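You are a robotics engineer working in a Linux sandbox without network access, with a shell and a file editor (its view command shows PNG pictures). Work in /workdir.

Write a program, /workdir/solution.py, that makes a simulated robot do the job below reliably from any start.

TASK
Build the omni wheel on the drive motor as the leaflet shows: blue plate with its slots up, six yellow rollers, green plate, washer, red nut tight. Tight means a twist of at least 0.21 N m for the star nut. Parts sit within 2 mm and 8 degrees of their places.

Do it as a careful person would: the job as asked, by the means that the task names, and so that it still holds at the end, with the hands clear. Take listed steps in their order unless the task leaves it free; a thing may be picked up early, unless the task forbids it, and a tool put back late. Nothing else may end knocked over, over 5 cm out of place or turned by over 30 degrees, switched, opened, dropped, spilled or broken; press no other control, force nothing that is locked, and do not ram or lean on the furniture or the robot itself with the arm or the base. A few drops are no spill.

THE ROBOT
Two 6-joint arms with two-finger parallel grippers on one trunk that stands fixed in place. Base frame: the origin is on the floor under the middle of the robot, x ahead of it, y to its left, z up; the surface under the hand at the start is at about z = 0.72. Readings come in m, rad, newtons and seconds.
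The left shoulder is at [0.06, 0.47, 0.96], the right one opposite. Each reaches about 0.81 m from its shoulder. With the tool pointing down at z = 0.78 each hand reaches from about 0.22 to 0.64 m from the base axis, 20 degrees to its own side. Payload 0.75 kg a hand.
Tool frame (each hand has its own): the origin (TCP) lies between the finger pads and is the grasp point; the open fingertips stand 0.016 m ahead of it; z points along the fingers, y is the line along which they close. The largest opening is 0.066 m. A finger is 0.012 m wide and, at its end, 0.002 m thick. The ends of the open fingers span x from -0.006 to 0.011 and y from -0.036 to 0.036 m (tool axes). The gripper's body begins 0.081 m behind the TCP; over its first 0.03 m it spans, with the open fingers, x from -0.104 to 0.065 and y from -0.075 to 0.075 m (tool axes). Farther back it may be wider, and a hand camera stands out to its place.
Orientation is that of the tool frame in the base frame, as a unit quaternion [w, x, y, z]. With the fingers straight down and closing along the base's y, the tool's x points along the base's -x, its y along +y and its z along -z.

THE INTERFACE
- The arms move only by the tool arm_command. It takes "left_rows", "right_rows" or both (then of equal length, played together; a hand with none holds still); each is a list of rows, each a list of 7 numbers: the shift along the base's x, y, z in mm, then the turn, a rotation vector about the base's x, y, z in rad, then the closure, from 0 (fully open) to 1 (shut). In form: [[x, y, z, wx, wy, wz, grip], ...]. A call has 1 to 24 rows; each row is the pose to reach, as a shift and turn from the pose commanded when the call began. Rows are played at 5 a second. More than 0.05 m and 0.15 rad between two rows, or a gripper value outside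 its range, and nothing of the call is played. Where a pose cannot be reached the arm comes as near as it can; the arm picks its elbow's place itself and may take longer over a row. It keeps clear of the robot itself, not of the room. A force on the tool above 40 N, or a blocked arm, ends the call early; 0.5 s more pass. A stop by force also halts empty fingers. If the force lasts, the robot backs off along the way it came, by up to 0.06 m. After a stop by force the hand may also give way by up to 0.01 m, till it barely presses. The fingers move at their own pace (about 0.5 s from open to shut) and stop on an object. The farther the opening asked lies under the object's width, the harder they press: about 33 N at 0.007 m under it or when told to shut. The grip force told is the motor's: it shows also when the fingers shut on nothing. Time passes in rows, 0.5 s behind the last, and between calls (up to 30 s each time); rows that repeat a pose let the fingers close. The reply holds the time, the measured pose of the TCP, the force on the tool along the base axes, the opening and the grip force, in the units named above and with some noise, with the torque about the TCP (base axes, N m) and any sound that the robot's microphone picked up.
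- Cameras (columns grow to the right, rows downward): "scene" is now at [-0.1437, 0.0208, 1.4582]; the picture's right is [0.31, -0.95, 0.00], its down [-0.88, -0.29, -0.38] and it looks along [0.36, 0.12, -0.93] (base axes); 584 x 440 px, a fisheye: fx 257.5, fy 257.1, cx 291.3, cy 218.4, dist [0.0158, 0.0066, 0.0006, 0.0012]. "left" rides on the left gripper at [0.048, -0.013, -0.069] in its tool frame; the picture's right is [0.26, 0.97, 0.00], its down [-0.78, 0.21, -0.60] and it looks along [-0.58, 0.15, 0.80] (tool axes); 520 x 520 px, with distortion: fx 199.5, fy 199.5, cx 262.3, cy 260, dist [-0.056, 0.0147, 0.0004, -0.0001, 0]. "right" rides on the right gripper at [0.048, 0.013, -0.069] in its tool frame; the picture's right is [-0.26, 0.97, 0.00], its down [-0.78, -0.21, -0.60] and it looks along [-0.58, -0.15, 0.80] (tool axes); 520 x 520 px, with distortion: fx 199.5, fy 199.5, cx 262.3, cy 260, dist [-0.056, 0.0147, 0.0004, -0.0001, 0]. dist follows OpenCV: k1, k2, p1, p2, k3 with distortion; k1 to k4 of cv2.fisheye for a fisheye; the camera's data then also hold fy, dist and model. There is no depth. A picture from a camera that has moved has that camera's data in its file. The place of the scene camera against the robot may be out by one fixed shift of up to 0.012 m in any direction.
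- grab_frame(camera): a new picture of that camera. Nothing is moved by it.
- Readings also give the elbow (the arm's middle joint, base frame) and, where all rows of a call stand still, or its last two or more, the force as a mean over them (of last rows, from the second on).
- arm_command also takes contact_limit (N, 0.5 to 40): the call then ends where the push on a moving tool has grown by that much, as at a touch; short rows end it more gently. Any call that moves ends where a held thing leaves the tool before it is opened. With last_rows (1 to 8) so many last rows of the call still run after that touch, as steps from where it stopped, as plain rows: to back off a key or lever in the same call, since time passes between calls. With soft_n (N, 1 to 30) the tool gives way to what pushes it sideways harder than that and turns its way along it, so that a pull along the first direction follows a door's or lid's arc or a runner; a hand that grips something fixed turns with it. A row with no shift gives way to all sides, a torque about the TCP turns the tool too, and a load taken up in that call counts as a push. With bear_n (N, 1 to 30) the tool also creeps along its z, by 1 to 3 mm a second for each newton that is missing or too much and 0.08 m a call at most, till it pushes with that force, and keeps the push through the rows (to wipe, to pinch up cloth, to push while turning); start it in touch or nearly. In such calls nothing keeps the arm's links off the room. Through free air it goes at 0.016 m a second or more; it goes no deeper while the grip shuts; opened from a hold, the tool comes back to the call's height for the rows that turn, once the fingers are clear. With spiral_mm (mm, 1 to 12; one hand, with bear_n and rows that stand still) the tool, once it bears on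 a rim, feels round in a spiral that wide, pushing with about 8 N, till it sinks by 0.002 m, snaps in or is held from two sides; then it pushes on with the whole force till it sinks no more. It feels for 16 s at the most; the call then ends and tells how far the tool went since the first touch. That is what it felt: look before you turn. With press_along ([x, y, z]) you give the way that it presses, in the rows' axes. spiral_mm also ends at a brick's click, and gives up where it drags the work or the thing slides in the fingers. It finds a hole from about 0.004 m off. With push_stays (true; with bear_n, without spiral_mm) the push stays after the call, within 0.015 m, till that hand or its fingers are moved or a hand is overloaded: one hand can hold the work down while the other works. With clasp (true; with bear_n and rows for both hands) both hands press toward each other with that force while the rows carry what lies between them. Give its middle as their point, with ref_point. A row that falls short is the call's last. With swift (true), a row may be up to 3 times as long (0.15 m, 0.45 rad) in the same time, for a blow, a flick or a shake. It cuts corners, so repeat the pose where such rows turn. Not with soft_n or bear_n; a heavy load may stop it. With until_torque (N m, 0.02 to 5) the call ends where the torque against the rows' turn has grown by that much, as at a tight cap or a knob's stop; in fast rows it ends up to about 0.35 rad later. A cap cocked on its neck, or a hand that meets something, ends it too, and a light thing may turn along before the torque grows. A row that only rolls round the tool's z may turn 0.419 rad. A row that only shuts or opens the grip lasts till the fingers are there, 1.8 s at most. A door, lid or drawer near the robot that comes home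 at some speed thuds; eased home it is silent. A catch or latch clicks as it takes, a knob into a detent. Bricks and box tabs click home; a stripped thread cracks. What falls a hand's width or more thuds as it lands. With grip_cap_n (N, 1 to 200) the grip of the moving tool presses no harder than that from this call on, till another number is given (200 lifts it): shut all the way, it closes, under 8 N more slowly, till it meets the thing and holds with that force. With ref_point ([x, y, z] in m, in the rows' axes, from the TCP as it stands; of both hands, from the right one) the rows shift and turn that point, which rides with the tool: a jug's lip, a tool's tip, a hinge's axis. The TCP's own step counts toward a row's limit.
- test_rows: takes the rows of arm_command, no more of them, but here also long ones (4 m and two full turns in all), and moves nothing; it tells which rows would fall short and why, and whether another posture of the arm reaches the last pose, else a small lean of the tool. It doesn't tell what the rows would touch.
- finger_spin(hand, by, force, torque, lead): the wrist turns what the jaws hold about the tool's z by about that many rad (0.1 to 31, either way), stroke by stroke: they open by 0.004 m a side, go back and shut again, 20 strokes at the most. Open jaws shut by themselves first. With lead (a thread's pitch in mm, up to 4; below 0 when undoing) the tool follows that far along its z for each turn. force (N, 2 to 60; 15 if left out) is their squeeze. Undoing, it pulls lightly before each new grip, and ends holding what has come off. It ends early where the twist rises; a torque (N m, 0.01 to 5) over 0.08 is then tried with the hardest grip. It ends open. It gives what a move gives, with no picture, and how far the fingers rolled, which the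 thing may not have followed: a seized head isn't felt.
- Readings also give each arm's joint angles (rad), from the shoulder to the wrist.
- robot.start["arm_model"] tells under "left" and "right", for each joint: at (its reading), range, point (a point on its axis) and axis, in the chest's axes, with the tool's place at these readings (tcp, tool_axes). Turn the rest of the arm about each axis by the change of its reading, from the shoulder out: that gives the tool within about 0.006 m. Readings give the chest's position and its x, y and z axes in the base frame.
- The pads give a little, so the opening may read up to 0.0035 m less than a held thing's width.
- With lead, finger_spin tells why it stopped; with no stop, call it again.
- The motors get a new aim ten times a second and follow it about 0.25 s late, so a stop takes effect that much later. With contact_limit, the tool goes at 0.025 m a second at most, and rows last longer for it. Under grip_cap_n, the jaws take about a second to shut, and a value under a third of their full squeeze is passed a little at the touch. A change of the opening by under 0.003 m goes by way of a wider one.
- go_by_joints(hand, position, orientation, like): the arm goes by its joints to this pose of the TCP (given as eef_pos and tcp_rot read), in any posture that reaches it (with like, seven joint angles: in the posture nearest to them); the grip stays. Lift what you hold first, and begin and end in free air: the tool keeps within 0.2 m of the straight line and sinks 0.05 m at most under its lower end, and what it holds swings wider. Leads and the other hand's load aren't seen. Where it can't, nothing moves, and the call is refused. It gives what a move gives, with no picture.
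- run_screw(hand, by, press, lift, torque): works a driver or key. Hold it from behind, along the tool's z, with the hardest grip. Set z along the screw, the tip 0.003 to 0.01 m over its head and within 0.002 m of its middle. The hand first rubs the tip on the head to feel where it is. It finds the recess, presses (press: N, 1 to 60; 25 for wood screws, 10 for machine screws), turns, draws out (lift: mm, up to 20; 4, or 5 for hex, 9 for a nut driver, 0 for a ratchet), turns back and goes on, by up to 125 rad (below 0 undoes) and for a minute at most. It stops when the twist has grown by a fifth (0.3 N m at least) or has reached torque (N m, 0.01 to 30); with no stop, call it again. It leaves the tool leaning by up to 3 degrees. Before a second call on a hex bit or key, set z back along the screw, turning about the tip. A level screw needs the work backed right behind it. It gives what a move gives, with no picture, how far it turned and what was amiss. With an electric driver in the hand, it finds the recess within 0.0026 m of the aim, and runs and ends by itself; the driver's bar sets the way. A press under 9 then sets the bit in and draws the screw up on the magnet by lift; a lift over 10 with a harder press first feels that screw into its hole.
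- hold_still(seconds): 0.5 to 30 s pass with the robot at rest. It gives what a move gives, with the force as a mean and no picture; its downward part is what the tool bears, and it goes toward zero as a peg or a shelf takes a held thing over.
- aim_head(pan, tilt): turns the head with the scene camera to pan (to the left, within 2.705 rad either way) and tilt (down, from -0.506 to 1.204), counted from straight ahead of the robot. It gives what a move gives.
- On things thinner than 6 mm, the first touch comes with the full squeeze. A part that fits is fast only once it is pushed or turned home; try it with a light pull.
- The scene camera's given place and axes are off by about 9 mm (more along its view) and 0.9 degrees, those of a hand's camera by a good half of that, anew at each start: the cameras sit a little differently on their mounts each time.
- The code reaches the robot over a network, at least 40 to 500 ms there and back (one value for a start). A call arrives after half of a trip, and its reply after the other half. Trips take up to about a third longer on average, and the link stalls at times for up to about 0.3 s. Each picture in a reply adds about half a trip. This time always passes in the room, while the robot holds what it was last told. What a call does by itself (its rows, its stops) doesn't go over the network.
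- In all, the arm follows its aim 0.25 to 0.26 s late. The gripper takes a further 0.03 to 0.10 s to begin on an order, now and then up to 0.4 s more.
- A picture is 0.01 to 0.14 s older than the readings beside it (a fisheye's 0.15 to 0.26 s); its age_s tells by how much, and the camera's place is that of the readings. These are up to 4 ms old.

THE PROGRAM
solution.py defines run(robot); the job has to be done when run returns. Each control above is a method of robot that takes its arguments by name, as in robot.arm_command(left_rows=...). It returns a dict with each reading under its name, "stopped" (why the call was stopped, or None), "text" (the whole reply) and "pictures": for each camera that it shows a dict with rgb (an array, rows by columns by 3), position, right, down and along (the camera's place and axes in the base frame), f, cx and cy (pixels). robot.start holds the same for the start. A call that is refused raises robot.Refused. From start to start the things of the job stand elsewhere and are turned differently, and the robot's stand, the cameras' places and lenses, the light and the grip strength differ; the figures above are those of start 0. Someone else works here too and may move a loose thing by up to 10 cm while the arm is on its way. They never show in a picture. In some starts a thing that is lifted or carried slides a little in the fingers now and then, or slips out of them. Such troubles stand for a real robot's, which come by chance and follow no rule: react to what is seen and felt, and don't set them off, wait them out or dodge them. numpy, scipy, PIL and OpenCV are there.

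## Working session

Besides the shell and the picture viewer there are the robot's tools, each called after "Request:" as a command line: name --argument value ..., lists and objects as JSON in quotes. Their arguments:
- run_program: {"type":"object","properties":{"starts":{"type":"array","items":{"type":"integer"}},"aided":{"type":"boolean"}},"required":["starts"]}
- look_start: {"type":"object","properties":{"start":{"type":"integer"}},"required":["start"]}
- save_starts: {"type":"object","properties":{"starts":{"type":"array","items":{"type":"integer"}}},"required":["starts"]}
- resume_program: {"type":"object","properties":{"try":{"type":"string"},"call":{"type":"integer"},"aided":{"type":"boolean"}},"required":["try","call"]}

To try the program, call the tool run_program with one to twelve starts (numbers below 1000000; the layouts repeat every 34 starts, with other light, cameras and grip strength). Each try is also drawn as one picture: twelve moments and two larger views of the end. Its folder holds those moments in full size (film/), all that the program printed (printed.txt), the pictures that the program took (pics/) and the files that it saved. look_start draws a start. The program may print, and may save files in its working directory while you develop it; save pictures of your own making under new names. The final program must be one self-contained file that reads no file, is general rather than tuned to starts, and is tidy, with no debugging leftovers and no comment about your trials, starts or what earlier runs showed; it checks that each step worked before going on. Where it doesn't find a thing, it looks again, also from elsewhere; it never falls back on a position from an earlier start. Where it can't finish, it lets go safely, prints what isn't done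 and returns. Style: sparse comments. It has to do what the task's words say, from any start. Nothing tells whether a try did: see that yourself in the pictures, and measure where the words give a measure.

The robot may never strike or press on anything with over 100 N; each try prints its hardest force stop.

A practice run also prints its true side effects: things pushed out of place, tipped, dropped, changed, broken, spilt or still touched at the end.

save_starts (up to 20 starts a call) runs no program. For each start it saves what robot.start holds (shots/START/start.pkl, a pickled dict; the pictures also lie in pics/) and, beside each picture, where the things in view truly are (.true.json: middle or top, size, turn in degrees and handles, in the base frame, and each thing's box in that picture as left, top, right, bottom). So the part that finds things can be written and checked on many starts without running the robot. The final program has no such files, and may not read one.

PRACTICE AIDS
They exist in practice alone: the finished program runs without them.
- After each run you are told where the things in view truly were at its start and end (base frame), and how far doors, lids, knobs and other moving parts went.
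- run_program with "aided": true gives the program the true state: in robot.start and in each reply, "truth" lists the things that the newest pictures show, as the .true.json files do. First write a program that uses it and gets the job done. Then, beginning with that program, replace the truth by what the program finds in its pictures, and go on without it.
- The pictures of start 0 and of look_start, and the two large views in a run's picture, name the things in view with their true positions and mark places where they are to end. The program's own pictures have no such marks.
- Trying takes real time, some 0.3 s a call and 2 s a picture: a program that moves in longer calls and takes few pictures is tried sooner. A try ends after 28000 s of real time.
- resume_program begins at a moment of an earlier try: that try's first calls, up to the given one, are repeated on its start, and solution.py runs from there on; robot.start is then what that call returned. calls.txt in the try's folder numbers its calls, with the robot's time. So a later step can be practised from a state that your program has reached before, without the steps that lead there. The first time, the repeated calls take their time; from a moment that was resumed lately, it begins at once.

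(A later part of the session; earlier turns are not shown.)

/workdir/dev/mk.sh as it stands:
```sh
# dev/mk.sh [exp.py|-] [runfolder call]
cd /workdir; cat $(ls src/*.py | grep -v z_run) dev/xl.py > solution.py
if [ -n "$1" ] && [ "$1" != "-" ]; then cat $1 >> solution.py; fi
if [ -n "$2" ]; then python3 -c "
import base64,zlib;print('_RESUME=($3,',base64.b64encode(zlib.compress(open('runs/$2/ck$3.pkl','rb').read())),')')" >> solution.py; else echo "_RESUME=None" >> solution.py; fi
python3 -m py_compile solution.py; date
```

```bash
cd /workdir && sed -n 281,540p src/k_job.py
```

```text
                if min(take) == np.inf:
                    continue
                put = [self.placing(arm, seat, grip, grip.T)[0] if grip.final else np.inf for seat in seats]
                strain = np.add.outer(take, np.minimum(put, RELAY)) + 0.3 * (arm is not self.active)
                ways.update({(i, j): (arm, things[i], grip, seats[j]) for i, j in np.argwhere(strain < best)})
                best = np.minimum(best, strain)
        pairs = [pair for pair in zip(*linear_sum_assignment(best)) if pair in ways]
        L("choose", best.round(1).tolist())
        if not pairs:
            for thing in things:
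                self.lose(thing)
            raise Trouble(f"the {kind.name} is out of reach")

        def urgency(pair):
            arm, thing, _, seat = ways[pair]
            astray = thing.T[2, 3] > TABLE + 0.05
            return astray, best[pair] < RELAY, arm is self.active, np.linalg.norm(seat.place()[:3, 3] - arm.true.shoulder)

        return ways[max(pairs, key=urgency)]

    def free_spots(self, kind, arms):
        """Bare places on the table with room for a part, those handiest for the arms first."""
        X, free = bare_table(self.head_view, self.room())
        for p, radius in [(t.T[:3, 3], t.kind.radius) for t in self.gauge.things if not t.holder] + self.blocked:
            free = np.minimum(free, np.linalg.norm((X - p)[:, :2], axis=1) - radius)
        free = np.minimum(free, STAND.depth(apply(inv(self.leaflet), X))) - kind.radius
        cost = sum(np.maximum(np.linalg.norm((X - arm.true.shoulder)[:, :2], axis=1), 0.53) for arm in arms)
        cost = np.where((free > 0.004) & on_table(self.room(), X, 0.045), cost - 4 * np.minimum(free, 0.025), np.inf)
        while cost.min() < np.inf:
            p = X[cost.argmin()]
            cost[np.linalg.norm(X - p, axis=1) < 0.03] = np.inf
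            yield p

    def stopover(self, arm, seats):
        """A place on the table for the part in the hand, from which it can be taken to one of the seats."""
        kind = arm.held.kind
        onward = [(min([np.inf] + [self.placing(other, seat, grip, grip.T)[0] for seat in seats]), other, grip)
                  for other in self.arms for grip in kind.grips if grip.final]
        onward = sorted((way for way in onward if way[0] < np.inf), key=lambda way: way[0])
        best = (np.inf, None, None)
        for n, p in enumerate(self.free_spots(kind, [arm] + [way[1] for way in onward[:1]])):
            for turn in kind.turns[::2]:
                seat = Seat(kind, None, pose(p + kind.rest * UP, rot(turn)), (9, 5, 2, -1, -4), 7)
                put, twin = self.placing(arm, seat, arm.grip, inv(arm.held.T))
                total = put + (RELAY if onward else 0)
                for strain, other, grip in onward:
                    if put + strain + 1 < min(total, best[0]):
                        total = min(total, put + strain + self.taking(other, Thing(kind, seat.T), grip)[0])
                best = min(best, (total, seat, twin), key=lambda b: b[0])
            if best[0] < 5 + 0.6 * n:
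                break
        L("stopover", best[0], n, best[1] and best[1].T[:3, 3])
        if best[1] is None:
            raise Hopeless(f"there is no place to set the {kind.name} down")
        return best[1:]

    # ------------------------------------------------------------ handling

    def close_in(self, arm, thing, grip, choice):
        """Brings the open fingers around a thing; choice() gives the tool's pose in its frame."""
        arm.jaws(grip.opening)
        for looks in range(5):
            way = choice()
            if way is None:
                raise Trouble(f"the {thing.kind.name} can't be gripped that way")
            above = shifted(thing.T @ way, HOVER * UP)
            if np.abs(gap(arm.tool(), above) / np.repeat([0.005, 0.2], 3)).max() > 1:
                self.travel(arm, arm.angles(above))
            elif looks:
                break
            self.look_for(arm, thing)
        arm.land(lambda: shifted(thing.T @ way, 2 * MM * UP), TIP, grip.depth / MM + 2,
                 lambda: self.look_for(arm, thing), 1.0 * MM)
        arm.slide(apply(thing.T @ way, TIP), TIP, 0.1, False)

    def squeeze(self, arm, kind, grip):
        arm.jaws(0)
        L("closed", arm.opening, arm.squeeze)
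        if not -5 * MM < arm.opening - grip.width < 2 * MM:
            arm.jaws(grip.opening)
            raise Trouble(f"the grip on the {kind.name} failed")

    def fetch(self, arm, thing, grip):
        self.setbacks.append((arm, grip, thing.T[:3, 3]))
        self.close_in(arm, thing, grip, lambda: self.taking(arm, thing, grip)[1])
        self.squeeze(arm, thing.kind, grip)
        self.setbacks.pop()
        self.drop(thing)
        thing.T = inv(arm.tool()) @ thing.T
        thing.T[1, 3] = 0
        thing.holder, arm.held, arm.grip = arm, thing, grip
        self.gauge.expect(thing, [1, 0.4, 1, 30, 60, 30])
        arm.glide(shifted(arm.tool(), HOVER * UP), free=False)
        self.look_down(arm)

    def look_for(self, arm, thing):
        if not self.gauge.track(self.picture(arm), thing):
            if thing in self.loose:
                self.lose(thing)
            raise Trouble(f"the {thing.kind.name} is no longer where it was")
        L("seen", thing)

    def look_down(self, arm, seat=None):
        """Measures the part in the hand and what it is to go on."""
        view = self.picture(arm)
        if not self.gauge.track(view, arm.held) and (seat is None or seat.base):
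            raise Trouble(f"the {arm.held.kind.name} can't be made out in the hand")
        L("held", mmdeg(min((gap(pose(), arm.held.T @ w @ arm.grip.T) for w in arm.held.kind.twins), key=lambda d: np.linalg.norm(d[3:]))), arm.held)
        if seat and seat.base:
            self.gauge.measure(view, self.motor, 0.45)
            if seat.base is not self.motor and not self.gauge.track(view, seat.base):
                raise Trouble(f"the {seat.base.kind.name} can't be made out")

    def lower(self, arm, seat, twin):
        """Takes the part in the hand down to its seat."""
        thing = arm.held

        def aim(up):
            return seat.tool(twin @ inv(thing.T), up)

        self.travel(arm, arm.angles(aim(seat.hover)))
        self.look_down(arm, seat)
        arm.land(lambda: aim(seat.stages[0]), thing.T[:3, 3], 8, lambda: self.look_down(arm, seat),
                 (0.65 if seat.base else 2) * MM)
        for up in seat.stages[1:]:
            goal = apply(aim(up), thing.T[:3, 3])
            for _ in range(3):
                arm.slide(goal, thing.T[:3, 3], 0.2, False)
                short = thing.place()[2, 3] - goal[2]
                if short < 0.7 * MM:
                    break
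            if short > 1.6 * MM:
                arm.relax()
                break
        L("down", (thing.place()[2, 3] - apply(aim(0), thing.T[:3, 3])[2]) / MM)
        if thing.place()[2, 3] - apply(aim(0), thing.T[:3, 3])[2] > seat.slack:
            raise Trouble(f"the {thing.kind.name} doesn't go down")

    def let_go(self, arm, seat):
        thing = arm.held
        arm.jaws(arm.grip.width + 5 * MM)
        thing.T, thing.holder, arm.held = thing.place(), None, None
        if seat.base:
            thing.T[2, 3] = seat.place()[2, 3]
        self.gauge.tie(thing, seat.base or self.motor, [1, 1, 2, 30, 30, 40])
        self.loose.append(thing)
        arm.glide(shifted(arm.tool(), seat.hover * UP), free=False)
        arm.jaws(arm.WIDE)
        view = self.picture(arm)
        if seat.base and seat.base is not self.motor:
            self.gauge.track(view, seat.base)
        if not self.gauge.track(view, thing):
            self.lose(thing)
            raise Trouble(f"the {thing.kind.name} is not where it was set down")
        return thing

    def set_aside(self, arm, seats):
        seat, twin = self.stopover(arm, seats)
        self.blocked.append((seat.T[:3, 3], 0.0))
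        self.lower(arm, seat, twin)
        self.blocked.pop()
        self.let_go(arm, seat)

    def look_around(self, things, swing):
        """Measures the motor and things on it from one side."""
        p = self.motor.T[:3, 3] + HEX_TOP * UP
        arm = self.nearest(p)
        arm.jaws(arm.WIDE)
        view = self.look_at(arm, p, 0.075, swing)
        self.gauge.measure(view, self.motor, 0.45)
        return [t for t in things if self.gauge.in_sight(view, t) > 0.5 and not self.gauge.track(view, t)]

    def enter(self, thing, seats):
        """Counts a part as built if it sits on one of the seats."""
        for seat in seats:
            if seat.part is None and np.linalg.norm((seat.place() - thing.T)[:3, 3]) < 0.012 and seat.holds(thing):
                seat.part = thing
                self.loose.remove(thing)
                return True
        return False

    def step(self, seats):
        """Takes one part a step nearer to one of these empty seats."""
        arm, kind = self.active, seats[0].kind
        if not (arm and arm.held):
            self.search(kind, len(seats))
            if any(self.enter(thing, seats) for thing in self.lying(kind)):
                return
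            arm, thing, grip, self.plan = self.choose(self.lying(kind), seats)
            L("plan", arm.name, thing, kind.grips.index(grip), seats.index(self.plan))
            self.fetch(arm, thing, grip)
            L("checkpoint", self)
        if arm.grip.final and self.fails % 4 < 3:
            for seat in sorted(seats, key=lambda s: s is not self.plan):
                _, twin = self.placing(arm, seat, arm.grip, inv(arm.held.T))
                if twin is not None:
                    return self.put(arm, seat, twin)
        self.set_aside(arm, seats)
        raise Trouble(f"the {kind.name} has to be gripped anew")

    def put(self, arm, seat, twin):
        self.lower(arm, seat, twin)
        thing = self.let_go(arm, seat)
        for swing in (0.8, -0.8):
            if self.enter(thing, [seat]):
                return
            self.gauge.loosen(thing, [1, 1, 2, 40, 40, 40])
            self.look_around([seat.base, thing][seat.base is self.motor:], swing)
        if not self.enter(thing, [seat]):
            raise Trouble(f"the {thing.kind.name} doesn't sit right")

    def recover(self):
        """Gets the hand clear after a step that went wrong."""
        arm = self.active
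        if arm is None:
            return
        arm.rest()
        if arm.held and arm.opening < arm.grip.width - 5 * MM:
            self.lose(arm.held)
            arm.held = None
        if self.clear and self.clear - arm.tool()[2, 3] > 8 * MM:
            arm.glide(pose(np.r_[arm.tool()[:2, 3], self.clear], arm.tool()[:3, :3]), free=False)

    def persist(self, action, *args):
        """Repeats an action till it goes through."""
        for self.fails in range(14):
            try:
                if self.fails:
                    self.recover()
                L("checkpoint", self)
                return action(*args)
            except (Trouble, Interrupted, self.robot.Refused) as trouble:
                L("trouble", trouble)
                reason = trouble
        raise Hopeless(reason)

    def seats_for(self, kind):
        if kind is BLUE:
            return [Seat(kind, self.motor, pose((COLLAR_TOP + BLUE.rest) * UP, rz(SIXTH / 2)), (26.5, 22, 12, 0))]
        plate = self.seats[0].part
        if kind is ROLLER:
            pocket = pose((POCKET, 0, -AXLE_DEPTH), rz(np.pi / 2))
            return [Seat(kind, plate, twin @ pocket, (12.5, 7, 0), floor=AXLE_DEPTH / MM) for twin in BLUE.twins]
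        if kind is GREEN:
            return [Seat(kind, plate, pose(), (17.5, 13, 7, 3, 0))]
        if kind is WASHER:
            return [Seat(kind, self.motor, pose(HEX_TOP * UP), (21.5, 16, 8, 0), floor=0)]
        return [Seat(kind, self.motor, pose(NUT_START * UP), (8, 3, 0, -2), 2.5, twins=WASHER.twins)]

    def mount(self, kind):
        if all(seat.kind is not kind for seat in self.seats):
            self.seats += self.seats_for(kind)
        while empty := [seat for seat in self.seats if seat.kind is kind and seat.part is None]:
            self.persist(self.step, empty)

    def build(self):
        self.begin()
        for kind in (BLUE, ROLLER, GREEN, WASHER, NUT):
            self.mount(kind)
```

```bash
cd /workdir && sh dev/mk.sh - && cat dev/plan.py dev/reach.py dev/lib.py
```

```text
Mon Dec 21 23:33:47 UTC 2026
"""planner dry run on the true layouts: python3 dev/plan.py 0 1 2 ..."""
exec(open('/workdir/dev/lib.py').read())
import traceback
def layout(s):
    T={}
    for f in glob.glob(f'/workdir/shots/{s}/pics/*.true.json'):
        for k,v in truth(json.load(open(f))).items():
            for t in v:
                if all(np.linalg.norm(np.subtract(t['centre'],u['centre']))>0.005 for u in T.get(k,[])): T.setdefault(k,[]).append(t)
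    h=T['roller holder'][0]['centre']; l=T.get('wheel leaflet',[dict(centre=[h[0]+.186,h[1]+.105],yaw=-90)])[0]
    m=np.round((np.array(l['centre'][:2])-[0.087,0.288]-[0,0.015])/0.05)*0.05+[0,0.015]
    return T,pose([*m,TABLE]),pose([*l['centre'][:2],TABLE],rz((l['yaw']+90)*DEG))
NAMES={'slotted plate':(BLUE,4),'wheel roller':(ROLLER,0),'cover plate':(GREEN,-8),'thick washer':(WASHER,-2.5),'star nut':(NUT,-12)}
class FakeArm(Arm):
    def follow(s,path,free=True,settle=0,**o): s.q=s.sent=path[-1]
    def slide(s,goal,point,lax=0,free=True): s.q=s.angles(shifted(s.tool(),goal-apply(s.tool(),point)))
    def jaws(s,w,**o): s.opening=w or s.want
    def rest(s): pass
class FakeJob(Job):
    def __init__(s,n):
        class R: Refused=ZeroDivisionError
        R.start=pickle.load(open(f'/workdir/shots/{n}/start.pkl','rb')); Job.__init__(s,R)
        for a in s.arms: a.__class__=FakeArm; a.q=s.home(a)
        s.T,M,s.leaflet=layout(n); s.motor=Thing(MOTOR,M); s.gauge.expect(s.motor,[1]*6)
        s.gauge.track=s.gauge.measure=lambda *a:True; s.gauge.in_sight=lambda *a:1
        for arm in s.arms:
            for d,sw in ((0.15,0.0),(0.11,0.8),(0.11,-0.8)): s.look_at(arm,M[:3,3]+0.06*UP,d,sw)
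        s.margin=0
        for nm,(kind,dz) in NAMES.items():
            for t in s.T.get(nm,[]):
                th=Thing(kind,pose(t['centre']+dz*MM*UP,rz(t['yaw']*DEG))); s.gauge.expect(th,[1]*6); s.loose.append(th)
        s.first=[(t.T[:3,3],t.kind.radius) for t in s.loose]
        while len(s.lying(ROLLER))<6:
            th=Thing(ROLLER,pose(next(s.free_spots(ROLLER,s.arms[:1]))+0.0105*UP,rz(1.0))); s.gauge.expect(th,[1]*6); s.loose.append(th)
    def picture(s,arm): return None
    def search(s,kind,wanted):
        if not s.lying(kind): raise Hopeless('lost')
    def squeeze(s,arm,kind,grip): arm.opening=grip.width
def bare_table(view,room):
    step=4*MM; x,y=np.meshgrid(np.arange(*TABLE_X,step),np.arange(*TABLE_Y,step)); X=apply(room,np.dstack([x,y,0*x])); bare=np.ones(x.shape,bool)
    for nm in ('roller holder','plate holder'):
        t=job.T[nm][0]; P=apply(inv(pose(t['centre'],rz(t['yaw']*DEG))),X); bare&=(np.abs(P[...,:2])>np.array(t['size'][:2])/2+0.004).any(-1)
    for p,r in job.first: bare&=np.linalg.norm((X-p)[...,:2],axis=-1)>r
    return X.reshape(-1,3),step*ndimage.distance_transform_edt(np.pad(bare,1))[1:-1,1:-1].ravel()
def mmdeg(d): return 0
OUT=[]
def L(*a):
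    if a[0]=='plan': OUT.append(f"{a[2].kind.name[0]}{a[1][0].upper()}{a[3]}")
    if a[0]=='strokes': OUT.append(str(a[1:]))
    if a[0]=='stopover': OUT.append(f"[{a[1]:.0f},{a[2]}]")
    if a[0]=='choose' and np.min(a[1])>999: OUT.append(str([((t.T[:3,3]-job.motor.T[:3,3])*1e3).round().tolist()+[round(heading(t.T[:3,0])/DEG)] for t in job.lying(job.seats[-1].kind)]))
    if a[0]=='trouble' and 'anew' not in str(a[1]) and '!'+str(a[1]) not in OUT[-2:]: OUT.append('!'+str(a[1]))
if __name__=='__main__' and sys.argv[0].endswith('plan.py'):
  for n in map(int,sys.argv[1:]):
    OUT.clear(); t0=time.time(); job=FakeJob.__new__(FakeJob)
    try:
        job.__init__(n)
        for kind in (BLUE,ROLLER,GREEN,WASHER,NUT):
            try: job.mount(kind)
            except Hopeless as e:
                OUT.append('HOPELESS '+str(e))
                for a in job.arms:
                    if a.held: job.drop(a.held); a.held=None
                    a.q=job.home(a)
                job.active=None
                for seat in job.seats:
                    if not seat.part: seat.part=Thing(seat.kind,seat.place()); job.gauge.expect(seat.part,[1]*6)
        if hasattr(job,'plan_strokes'): job.plan_strokes(job.seats[-1].part)
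    except Exception as e: OUT.append(traceback.format_exc()[-500:])
    print(n,job.motor.T[:2,3],' '.join(OUT),round(time.time()-t0),flush=True)
exec(open('/workdir/dev/plan.py').read().split("if __name__")[0])
for n in map(int,sys.argv[1:]):
    job=FakeJob.__new__(FakeJob); job.__init__(n); M=job.motor.T; out=[]
    def best(t): return min((job.taking(a,t,g)[0],a.name[0],i) for a in job.arms for i,g in enumerate(t.kind.grips))
    near=[t for t in job.loose if (t.T-M)[0,3]>-0.06]
    bare={t:best(t) for t in near}
    B=M@pose((COLLAR_TOP+BLUE.rest)*UP,rz(SIXTH/2))
    for k,T in [(BLUE,B),(GREEN,B)]+[(ROLLER,B@w@pose((POCKET,0,-AXLE_DEPTH),rz(np.pi/2))) for w in BLUE.twins]: job.gauge.expect(Thing(k,T),[1]*6)
    for t in near:
        b=best(t)
        if b[0]>6: out.append(f"{t.kind.name}{((t.T-M)[:3,3]*1e3).round().astype(int).tolist()} {heading(t.T[:3,0])/DEG:.0f}: bare {bare[t][0]:.1f}{bare[t][1]}{bare[t][2]} wheel {b[0]:.1f}{b[1]}{b[2]}")
    if out: print(n,M[:2,3],' | '.join(out),flush=True)
import os; os.environ['OPENBLAS_NUM_THREADS']='1'
from scipy.spatial import cKDTree
import glob,pickle,json,os,time,sys
def L(*a): pass
for _f in sorted(glob.glob('/workdir/src/*.py')): exec(compile(open(_f).read(),_f,'exec'))
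np.set_printoptions(precision=4,suppress=True,linewidth=200)
def loadview(path):
    d=json.load(open(path[:-4]+'.json')); d['rgb']=cv2.imread(path)[:,:,::-1].copy(); return View(d)
def draw(view,items,r=None,size=520,centre=None,text=''):
    """items: (shape,T,creases,others)"""
    P=[]
    for it in items:
        idx,uv,n=outline(view,it[0],it[1],it[2] if len(it)>2 else ()); P.append(uv)
    A=P[0] if len(P[0]) else np.array([[0,0],[520,520.]])
    c=(A.min(0)+A.max(0))/2 if centre is None else np.array(centre,float); r=r or (A.max(0)-A.min(0)).max()/2*1.15+4
    s=size/2/r; M=np.array([[s,0,size/2-s*c[0]],[0,s,size/2-s*c[1]]])
    im=cv2.warpAffine(np.clip(view.rgb,0,255).astype(np.uint8)[:,:,::-1].copy(),M,(size,size),flags=cv2.INTER_CUBIC)
    for uv,col in zip(P,[(0,0,255),(255,0,255),(0,255,0),(255,255,0)]*9):
        for q in uv*s+M[:,2]: cv2.circle(im,(int(q[0]*8),int(q[1]*8)),6,col,-1,cv2.LINE_AA,3)
    cv2.putText(im,text,(4,16),0,0.5,(0,255,255),1)
    return im
def sheet(ims,cols,out='/workdir/tmp/a.png'):
    ims=list(ims); H=max(i.shape[0] for i in ims);W=max(i.shape[1] for i in ims)
    ims=[cv2.copyMakeBorder(i,0,H-i.shape[0],0,W-i.shape[1],0) for i in ims]
    while len(ims)%cols: ims.append(ims[0]*0)
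    cv2.imwrite(out,np.vstack([np.hstack(ims[i:i+cols]) for i in range(0,len(ims),cols)]))
def orthoim(view,T,z,half,res,img=None):
    g=np.arange(-half,half+1e-9,res); X,Y=np.meshgrid(g,-g)
    uv=view.project(apply(T,np.stack([X,Y,X*0+z],-1)*MM)).astype(np.float32)
    return cv2.remap(view.rgb if img is None else img,uv,None,cv2.INTER_CUBIC)
def truth(t):
    t=t['things'] if isinstance(t,dict) else t
    d={}
    for x in t: d.setdefault(x['name'],[]).append(x)
    return d
def tune(build,par,obs,colour,iters=4,free=None,spans=(4,2,2),verbose=True):
    """obs: list of [view,T,others]; par: dict. Joint fit of dimensions and poses."""
    names=free or list(par)
    for it in range(iters):
        S=build(**par); Sd=[build(**{**par,n:par[n]+0.25}) for n in names]
        key=lambda D:np.c_[D.points,2e-3*(D.n1+D.n2)]; Sd=[D.points[cKDTree(key(D)).query(key(S))[1]]-S.points for D in Sd]; Sd=[e-S.tangents*(e*S.tangents).sum(1)[:,None] for e in Sd]; Sd=[e*(np.linalg.norm(e,axis=1)<0.6e-3)[:,None] for e in Sd]
        H=np.zeros((len(names),)*2); g=np.zeros(len(names)); sh=[]
        for o in obs:
            v=o[0]; oth=o[2] if len(o)>2 else ()
            f=fit_shape(v,S,o[1],colour,oth,spans=spans); o[1]=T=f.T; sh.append((f.share,f.count))
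            idx,uv,n=outline(v,S,T,oth)
            if len(idx)<12: continue
            off,sure=colour_edges(v,colour,uv,n,2.5) if colour else plain_edges(v,uv,n,2.5)
            X=apply(T,S.points[idx]); slope=np.stack([((v.project(X+1e-5*e)-uv)*n).sum(1) for e in np.eye(3)],1)/1e-5
            J=np.c_[slope,np.cross(X-T[:3,3],slope)]; K=[]
            for e in Sd: K.append(((e[idx]@T[:3,:3].T)*slope).sum(1)/0.25)
            K=np.array(K).T; w=sure/(1+(off/0.9)**2)**2*np.minimum(S.lengths[idx]*v.f[0]/X[:,2],4)/4
            A=J.T@(J*w[:,None])+np.diag([1e2]*3+[1.]*3); B=J.T@(K*w[:,None]); Ai=np.linalg.inv(A)
            H+=K.T@(K*w[:,None])-B.T@Ai@B; g+=K.T@(w*off)-B.T@Ai@(J.T@(w*off))
        d=np.linalg.solve(H+np.eye(len(names))*2,g)
        for n,x in zip(names,d): par[n]+=float(np.clip(1.3*x,-1.5,1.5))
        if verbose: print(np.round(np.mean(sh,0),3),{k:round(x,2) for k,x in par.items()})
    return par
def run8(s):
    sh,_=pickle.load(open(f'/workdir/runs/008_start{s}/log.pkl','rb')); C=pickle.load(open(f'/workdir/tmp/cams{s}.pkl','rb')); T=truth(sh[0]['truth'])
    l=T['wheel leaflet'][0]; S=pose([*l['centre'][:2],0.72],rz((l['yaw']+90)*DEG)); V=[]
    for i,o in enumerate(sh):
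        v=View(o['pic']); v.read=v.T; v.T=C.get(i,v.T); v.tag=o['tag']; v.o=o; v.i=i; V.append(v)
    return V,T,S
def grid(im,half,res,step=10):
    im=np.clip(im,0,255).astype(np.uint8)[:,:,::-1].copy(); n=im.shape[0]
    for k in np.arange(-half//step*step,half+1,step):
        p=int(round((k+half)/res)); c=(0,255,255) if k else (0,0,255)
        cv2.line(im,(p,0),(p,6),c); cv2.line(im,(0,p),(6,p),c); cv2.line(im,(p,n-7),(p,n),c); cv2.line(im,(n-7,p),(n,p),c)
    return im
def joints(run,hand):
    """per arm_command: (n, clock, rows of commanded q, reached q)"""
    F,C=pickle.load(open(f'/workdir/runs/{run}/log.pkl','rb'))
    class R: pass
    r=R(); r.start=pickle.load(open(f"/workdir/shots/{int(run.split('start')[1])%34}/start.pkl",'rb')); a=Arm(r,hand); out=[]; T=None
    for n,name,k,rep in C:
        if name=='go_by_joints' and k['hand']==hand: T=pose(k['position'],Rotation.from_quat(np.roll(k['orientation'],-1)).as_matrix())
        if name=='arm_command' and hand+'_rows' in k and T is not None:
            rows=np.array(k[hand+'_rows']); P=[nudged(T,x[:6]*[1e-3,1e-3,1e-3,1,1,1]) for x in rows]; T=P[-1]; a.read(rep)
            out.append((n,rep['clock'],np.array([a.chain.ik(p) for p in P]),a.q.copy(),rows,rep))
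            if rep['stopped']: T=a.chain.fk(a.q)
    return a,out
KINDS={k.name:k for k in (MOTOR,BLUE,GREEN,ROLLER,WASHER,NUT)}
def loadrun(run):
    """fits, calls, {call number: picture path}"""
    F,C=pickle.load(open(f'/workdir/runs/{run}/log.pkl','rb'))
    files=sorted((f for f in glob.glob(f'/workdir/runs/{run}/pics/*.png') if not os.path.basename(f).startswith('000')),key=lambda f:int(os.path.basename(f).split('_')[0]))
    grabs=[c[0] for c in C if c[1]=='grab_frame']
    return F,C,dict(zip(grabs[::-1],files[::-1]))
def showfits(run,ids,cols=3,size=440,r=None):
    F,C,P=loadrun(run); ims=[]
    for i in ids:
        f=F[i]; v=loadview(P[f['n']] if f['n'] else f"/workdir/runs/{run}/pics/000_{f['cam']}.png")
        fg=fingers(f['opening']); shape=KINDS[f['name']].shape if f['name'] in KINDS else fg
        oth=[(fg,inv(f['lens']))]+[(KINDS[n].shape,inv(f['camera'])@T) for n,T in f['others'] if np.linalg.norm((inv(f['camera'])@T-f['T'])[:3,3])<0.15] if shape is not fg else []
        ims.append(draw(v,[(shape,f['T'],oth)],size=size,r=r,text=f"#{i} {f['name']} {f['share']:.2f}"))
    sheet(ims,cols)
import io
def loadck(run,n):
    import __main__
    d={k:v for k,v in globals().items() if isinstance(v,(Kind,Shape)) or (isinstance(v,type) and v.__module__==Job.__module__)}
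    for k,v in list(d.items()):
        if isinstance(v,Kind): d.update({f'{k}.{i}':g for i,g in enumerate(v.grips)})
    class U(pickle.Unpickler):
        def persistent_load(s,n): return None if n=='robot' else d[n]
    return U(open(f'/workdir/runs/{run}/ck{n}.pkl','rb')).load()
```

Request:
run_program --starts '[0,6,22,29]' --aided true

```text
start 0: the program ran to its end; ended at 1087 s after 561 calls; force stops 0; side effects: none; picture: runs/017_start0/film.png
truly, at the start (base frame, m): slotted plate middle [0.392, -0.138, 0.742], turned -71.0 degrees; wheel roller middle [0.278, 0.31, 0.73], turned -59.0 degrees; wheel roller middle [0.281, 0.178, 0.73], turned 8.0 degrees; wheel roller middle [0.286, 0.049, 0.73], turned -111.0 degrees; wheel roller middle [0.364, 0.063, 0.73], turned -4.0 degrees; wheel roller middle [0.332, 0.163, 0.739], turned 120.0 degrees; wheel roller middle [0.417, 0.138, 0.73], turned 88.0 degrees; cover plate middle [0.558, -0.148, 0.728], turned 31.0 degrees; thick washer middle [0.406, -0.222, 0.741], turned -81.0 degrees; star nut middle [0.355, -0.014, 0.732], turned 143.0 degrees; plate holder middle [0.397, -0.167, 0.731], turned -81.0 degrees; roller holder middle [0.355, 0.2, 0.726], turned -90.0 degrees; wheel leaflet middle [0.543, 0.301, 0.853], turned -90.0 degrees
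truly, at the end (base frame, m): slotted plate middle [0.45, 0.015, 0.805], turned 30.0 degrees; wheel roller middle [0.421, -0.002, 0.807], turned -60.0 degrees; wheel roller middle [0.451, -0.019, 0.807], turned -178.0 degrees; wheel roller middle [0.479, 0.032, 0.807], turned 121.0 degrees; wheel roller middle [0.421, 0.032, 0.807], turned 60.0 degrees; wheel roller middle [0.479, -0.002, 0.807], turned -120.0 degrees; wheel roller middle [0.45, 0.049, 0.807], turned 180.0 degrees; cover plate middle [0.562, -0.143, 0.728], turned 31.0 degrees; thick washer middle [0.405, -0.223, 0.741], turned -80.0 degrees; star nut middle [0.355, -0.014, 0.732], turned 143.0 degrees; plate holder middle [0.396, -0.169, 0.731], turned -80.0 degrees; wheel leaflet middle [0.543, 0.301, 0.853], turned -90.0 degrees; roller holder middle [0.354, 0.201, 0.726], turned -90.0 degrees
<run_path>._Stop: cap
real 1738 sim 1087 calls 561 troubles 15

start 6: the program ran to its end; ended at 1215 s after 725 calls; force stops 0; side effects: ow roller5 is still touched; picture: runs/017_start6/film.png
truly, at the start (base frame, m): slotted plate middle [0.41, -0.066, 0.742], turned -71.0 degrees; wheel roller middle [0.32, 0.396, 0.73], turned 41.0 degrees; wheel roller middle [0.382, 0.136, 0.73], turned 63.0 degrees; wheel roller middle [0.269, 0.316, 0.73], turned -85.0 degrees; wheel roller middle [0.332, 0.094, 0.73], turned -177.0 degrees; wheel roller middle [0.352, 0.051, 0.73], turned 164.0 degrees; wheel roller middle [0.282, 0.23, 0.73], turned -113.0 degrees; cover plate middle [0.543, -0.146, 0.728], turned -3.0 degrees; thick washer middle [0.424, -0.15, 0.741], turned -81.0 degrees; star nut middle [0.367, -0.254, 0.732], turned -50.0 degrees; wheel leaflet middle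 [0.531, 0.358, 0.853], turned -92.0 degrees; plate holder middle [0.415, -0.095, 0.731], turned -81.0 degrees; roller holder middle [0.355, 0.25, 0.726], turned -90.0 degrees
truly, at the end (base frame, m): slotted plate middle [0.45, 0.065, 0.805], turned -30.0 degrees; wheel roller middle [0.479, 0.049, 0.807], turned 60.0 degrees; wheel roller middle [0.421, 0.048, 0.807], turned 120.0 degrees; wheel roller middle [0.479, 0.083, 0.807], turned 120.0 degrees; wheel roller middle [0.299, -0.268, 0.746], turned -30.0 degrees; wheel roller middle [0.45, 0.099, 0.807], turned 0.0 degrees; cover plate middle [0.543, -0.146, 0.728], turned -3.0 degrees; thick washer middle [0.423, -0.149, 0.741], turned -81.0 degrees; star nut middle [0.367, -0.254, 0.732], turned -50.0 degrees; plate holder middle [0.414, -0.094, 0.731], turned -81.0 degrees; wheel leaflet middle [0.531, 0.358, 0.853], turned -92.0 degrees; roller holder middle [0.355, 0.25, 0.726], turned -90.0 degrees
<run_path>.Hopeless: the arm doesn't come to its aim
real 2033 sim 1215 calls 725 troubles 5

start 22: the program ran to its end; ended at 322 s after 113 calls; force stops 12, the hardest at 62 N; side effects: none; picture: runs/017_start22/film.png
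truly, at the start (base frame, m): slotted plate middle [0.378, -0.104, 0.742], turned -74.0 degrees; wheel roller middle [0.304, 0.411, 0.73], turned -128.0 degrees; wheel roller middle [0.342, 0.095, 0.73], turned -69.0 degrees; wheel roller middle [0.403, 0.141, 0.73], turned 48.0 degrees; wheel roller middle [0.28, 0.066, 0.73], turned 102.0 degrees; wheel roller middle [0.29, 0.246, 0.73], turned 143.0 degrees; wheel roller middle [0.421, 0.193, 0.73], turned 93.0 degrees; cover plate middle [0.527, -0.063, 0.728], turned -58.0 degrees; thick washer middle [0.386, -0.189, 0.741], turned -84.0 degrees; star nut middle [0.357, 0.019, 0.732], turned 0.0 degrees; plate holder middle [0.381, -0.134, 0.731], turned -84.0 degrees; roller holder middle [0.355, 0.25, 0.726], turned -90.0 degrees; wheel leaflet middle [0.546, 0.353, 0.853], turned -91.0 degrees
truly, at the end (base frame, m): slotted plate middle [0.45, 0.065, 0.805], turned -150.0 degrees; wheel roller middle [0.304, 0.411, 0.73], turned -128.0 degrees; wheel roller middle [0.28, 0.066, 0.73], turned 102.0 degrees; wheel roller middle [0.265, 0.218, 0.731], turned 141.0 degrees; wheel roller middle [0.388, 0.231, 0.731], turned 22.0 degrees; cover plate middle [0.527, -0.063, 0.728], turned -58.0 degrees; thick washer middle [0.386, -0.189, 0.741], turned -84.0 degrees; star nut middle [0.357, 0.019, 0.732], turned 0.0 degrees; roller holder middle [0.324, 0.259, 0.726], turned -90.0 degrees; wheel leaflet middle [0.554, 0.334, 0.853], turned -90.0 degrees; plate holder middle [0.381, -0.134, 0.731], turned -84.0 degrees
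its limit at 49 N (the readings are from after the stop); the commanded pose is now the measured one
real 557 sim 322 calls 113 troubles 14

start 29: the program ran to its end; ended at 1334 s after 592 calls; force stops 1, the hardest at 40 N; side effects: ow roller1 on the floor; picture: runs/017_start29/film.png
truly, at the start (base frame, m): slotted plate middle [0.395, -0.204, 0.742], turned -76.0 degrees; wheel roller middle [0.36, -0.002, 0.73], turned 56.0 degrees; wheel roller middle [0.351, -0.055, 0.73], turned 116.0 degrees; wheel roller middle [0.34, 0.281, 0.73], turned 8.0 degrees; wheel roller middle [0.378, -0.104, 0.731], turned -74.0 degrees; wheel roller middle [0.325, -0.115, 0.73], turned -155.0 degrees; wheel roller middle [0.411, 0.222, 0.731], turned 42.0 degrees; cover plate middle [0.551, -0.227, 0.728], turned -93.0 degrees; thick washer middle [0.401, -0.289, 0.741], turned -86.0 degrees; star nut middle [0.348, -0.421, 0.732], turned -164.0 degrees; roller holder middle [0.362, 0.121, 0.726], turned -89.0 degrees; wheel leaflet middle [0.541, 0.205, 0.853], turned -89.0 degrees; plate holder middle [0.397, -0.234, 0.731], turned -86.0 degrees
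truly, at the end (base frame, m): slotted plate middle [0.45, -0.085, 0.805], turned -149.0 degrees; wheel roller middle [0.48, -0.067, 0.807], turned 121.0 degrees; wheel roller middle [0.421, -0.068, 0.807], turned -118.0 degrees; wheel roller middle [0.45, -0.119, 0.807], turned -179.0 degrees; wheel roller middle [0.45, -0.051, 0.807], turned 2.0 degrees; wheel roller middle [0.421, -0.102, 0.807], turned -59.0 degrees; cover plate middle [0.551, -0.227, 0.728], turned -93.0 degrees; star nut middle [0.348, -0.421, 0.732], turned -164.0 degrees; plate holder middle [0.396, -0.235, 0.731], turned -85.0 degrees; roller holder middle [0.362, 0.121, 0.726], turned -89.0 degrees; wheel leaflet middle [0.541, 0.205, 0.853], turned -89.0 degrees; folded orange t-shirt middle [0.199, 0.813, 0.772], turned -90.0 degrees; folded orange t-shirt middle [0.2, 0.808, 0.751], turned -89.0 degrees; folded orange t-shirt middle [0.2, 0.814, 0.73], turned -91.0 degrees
<run_path>._Stop: cap
real 2245 sim 1334 calls 592 troubles 15
```

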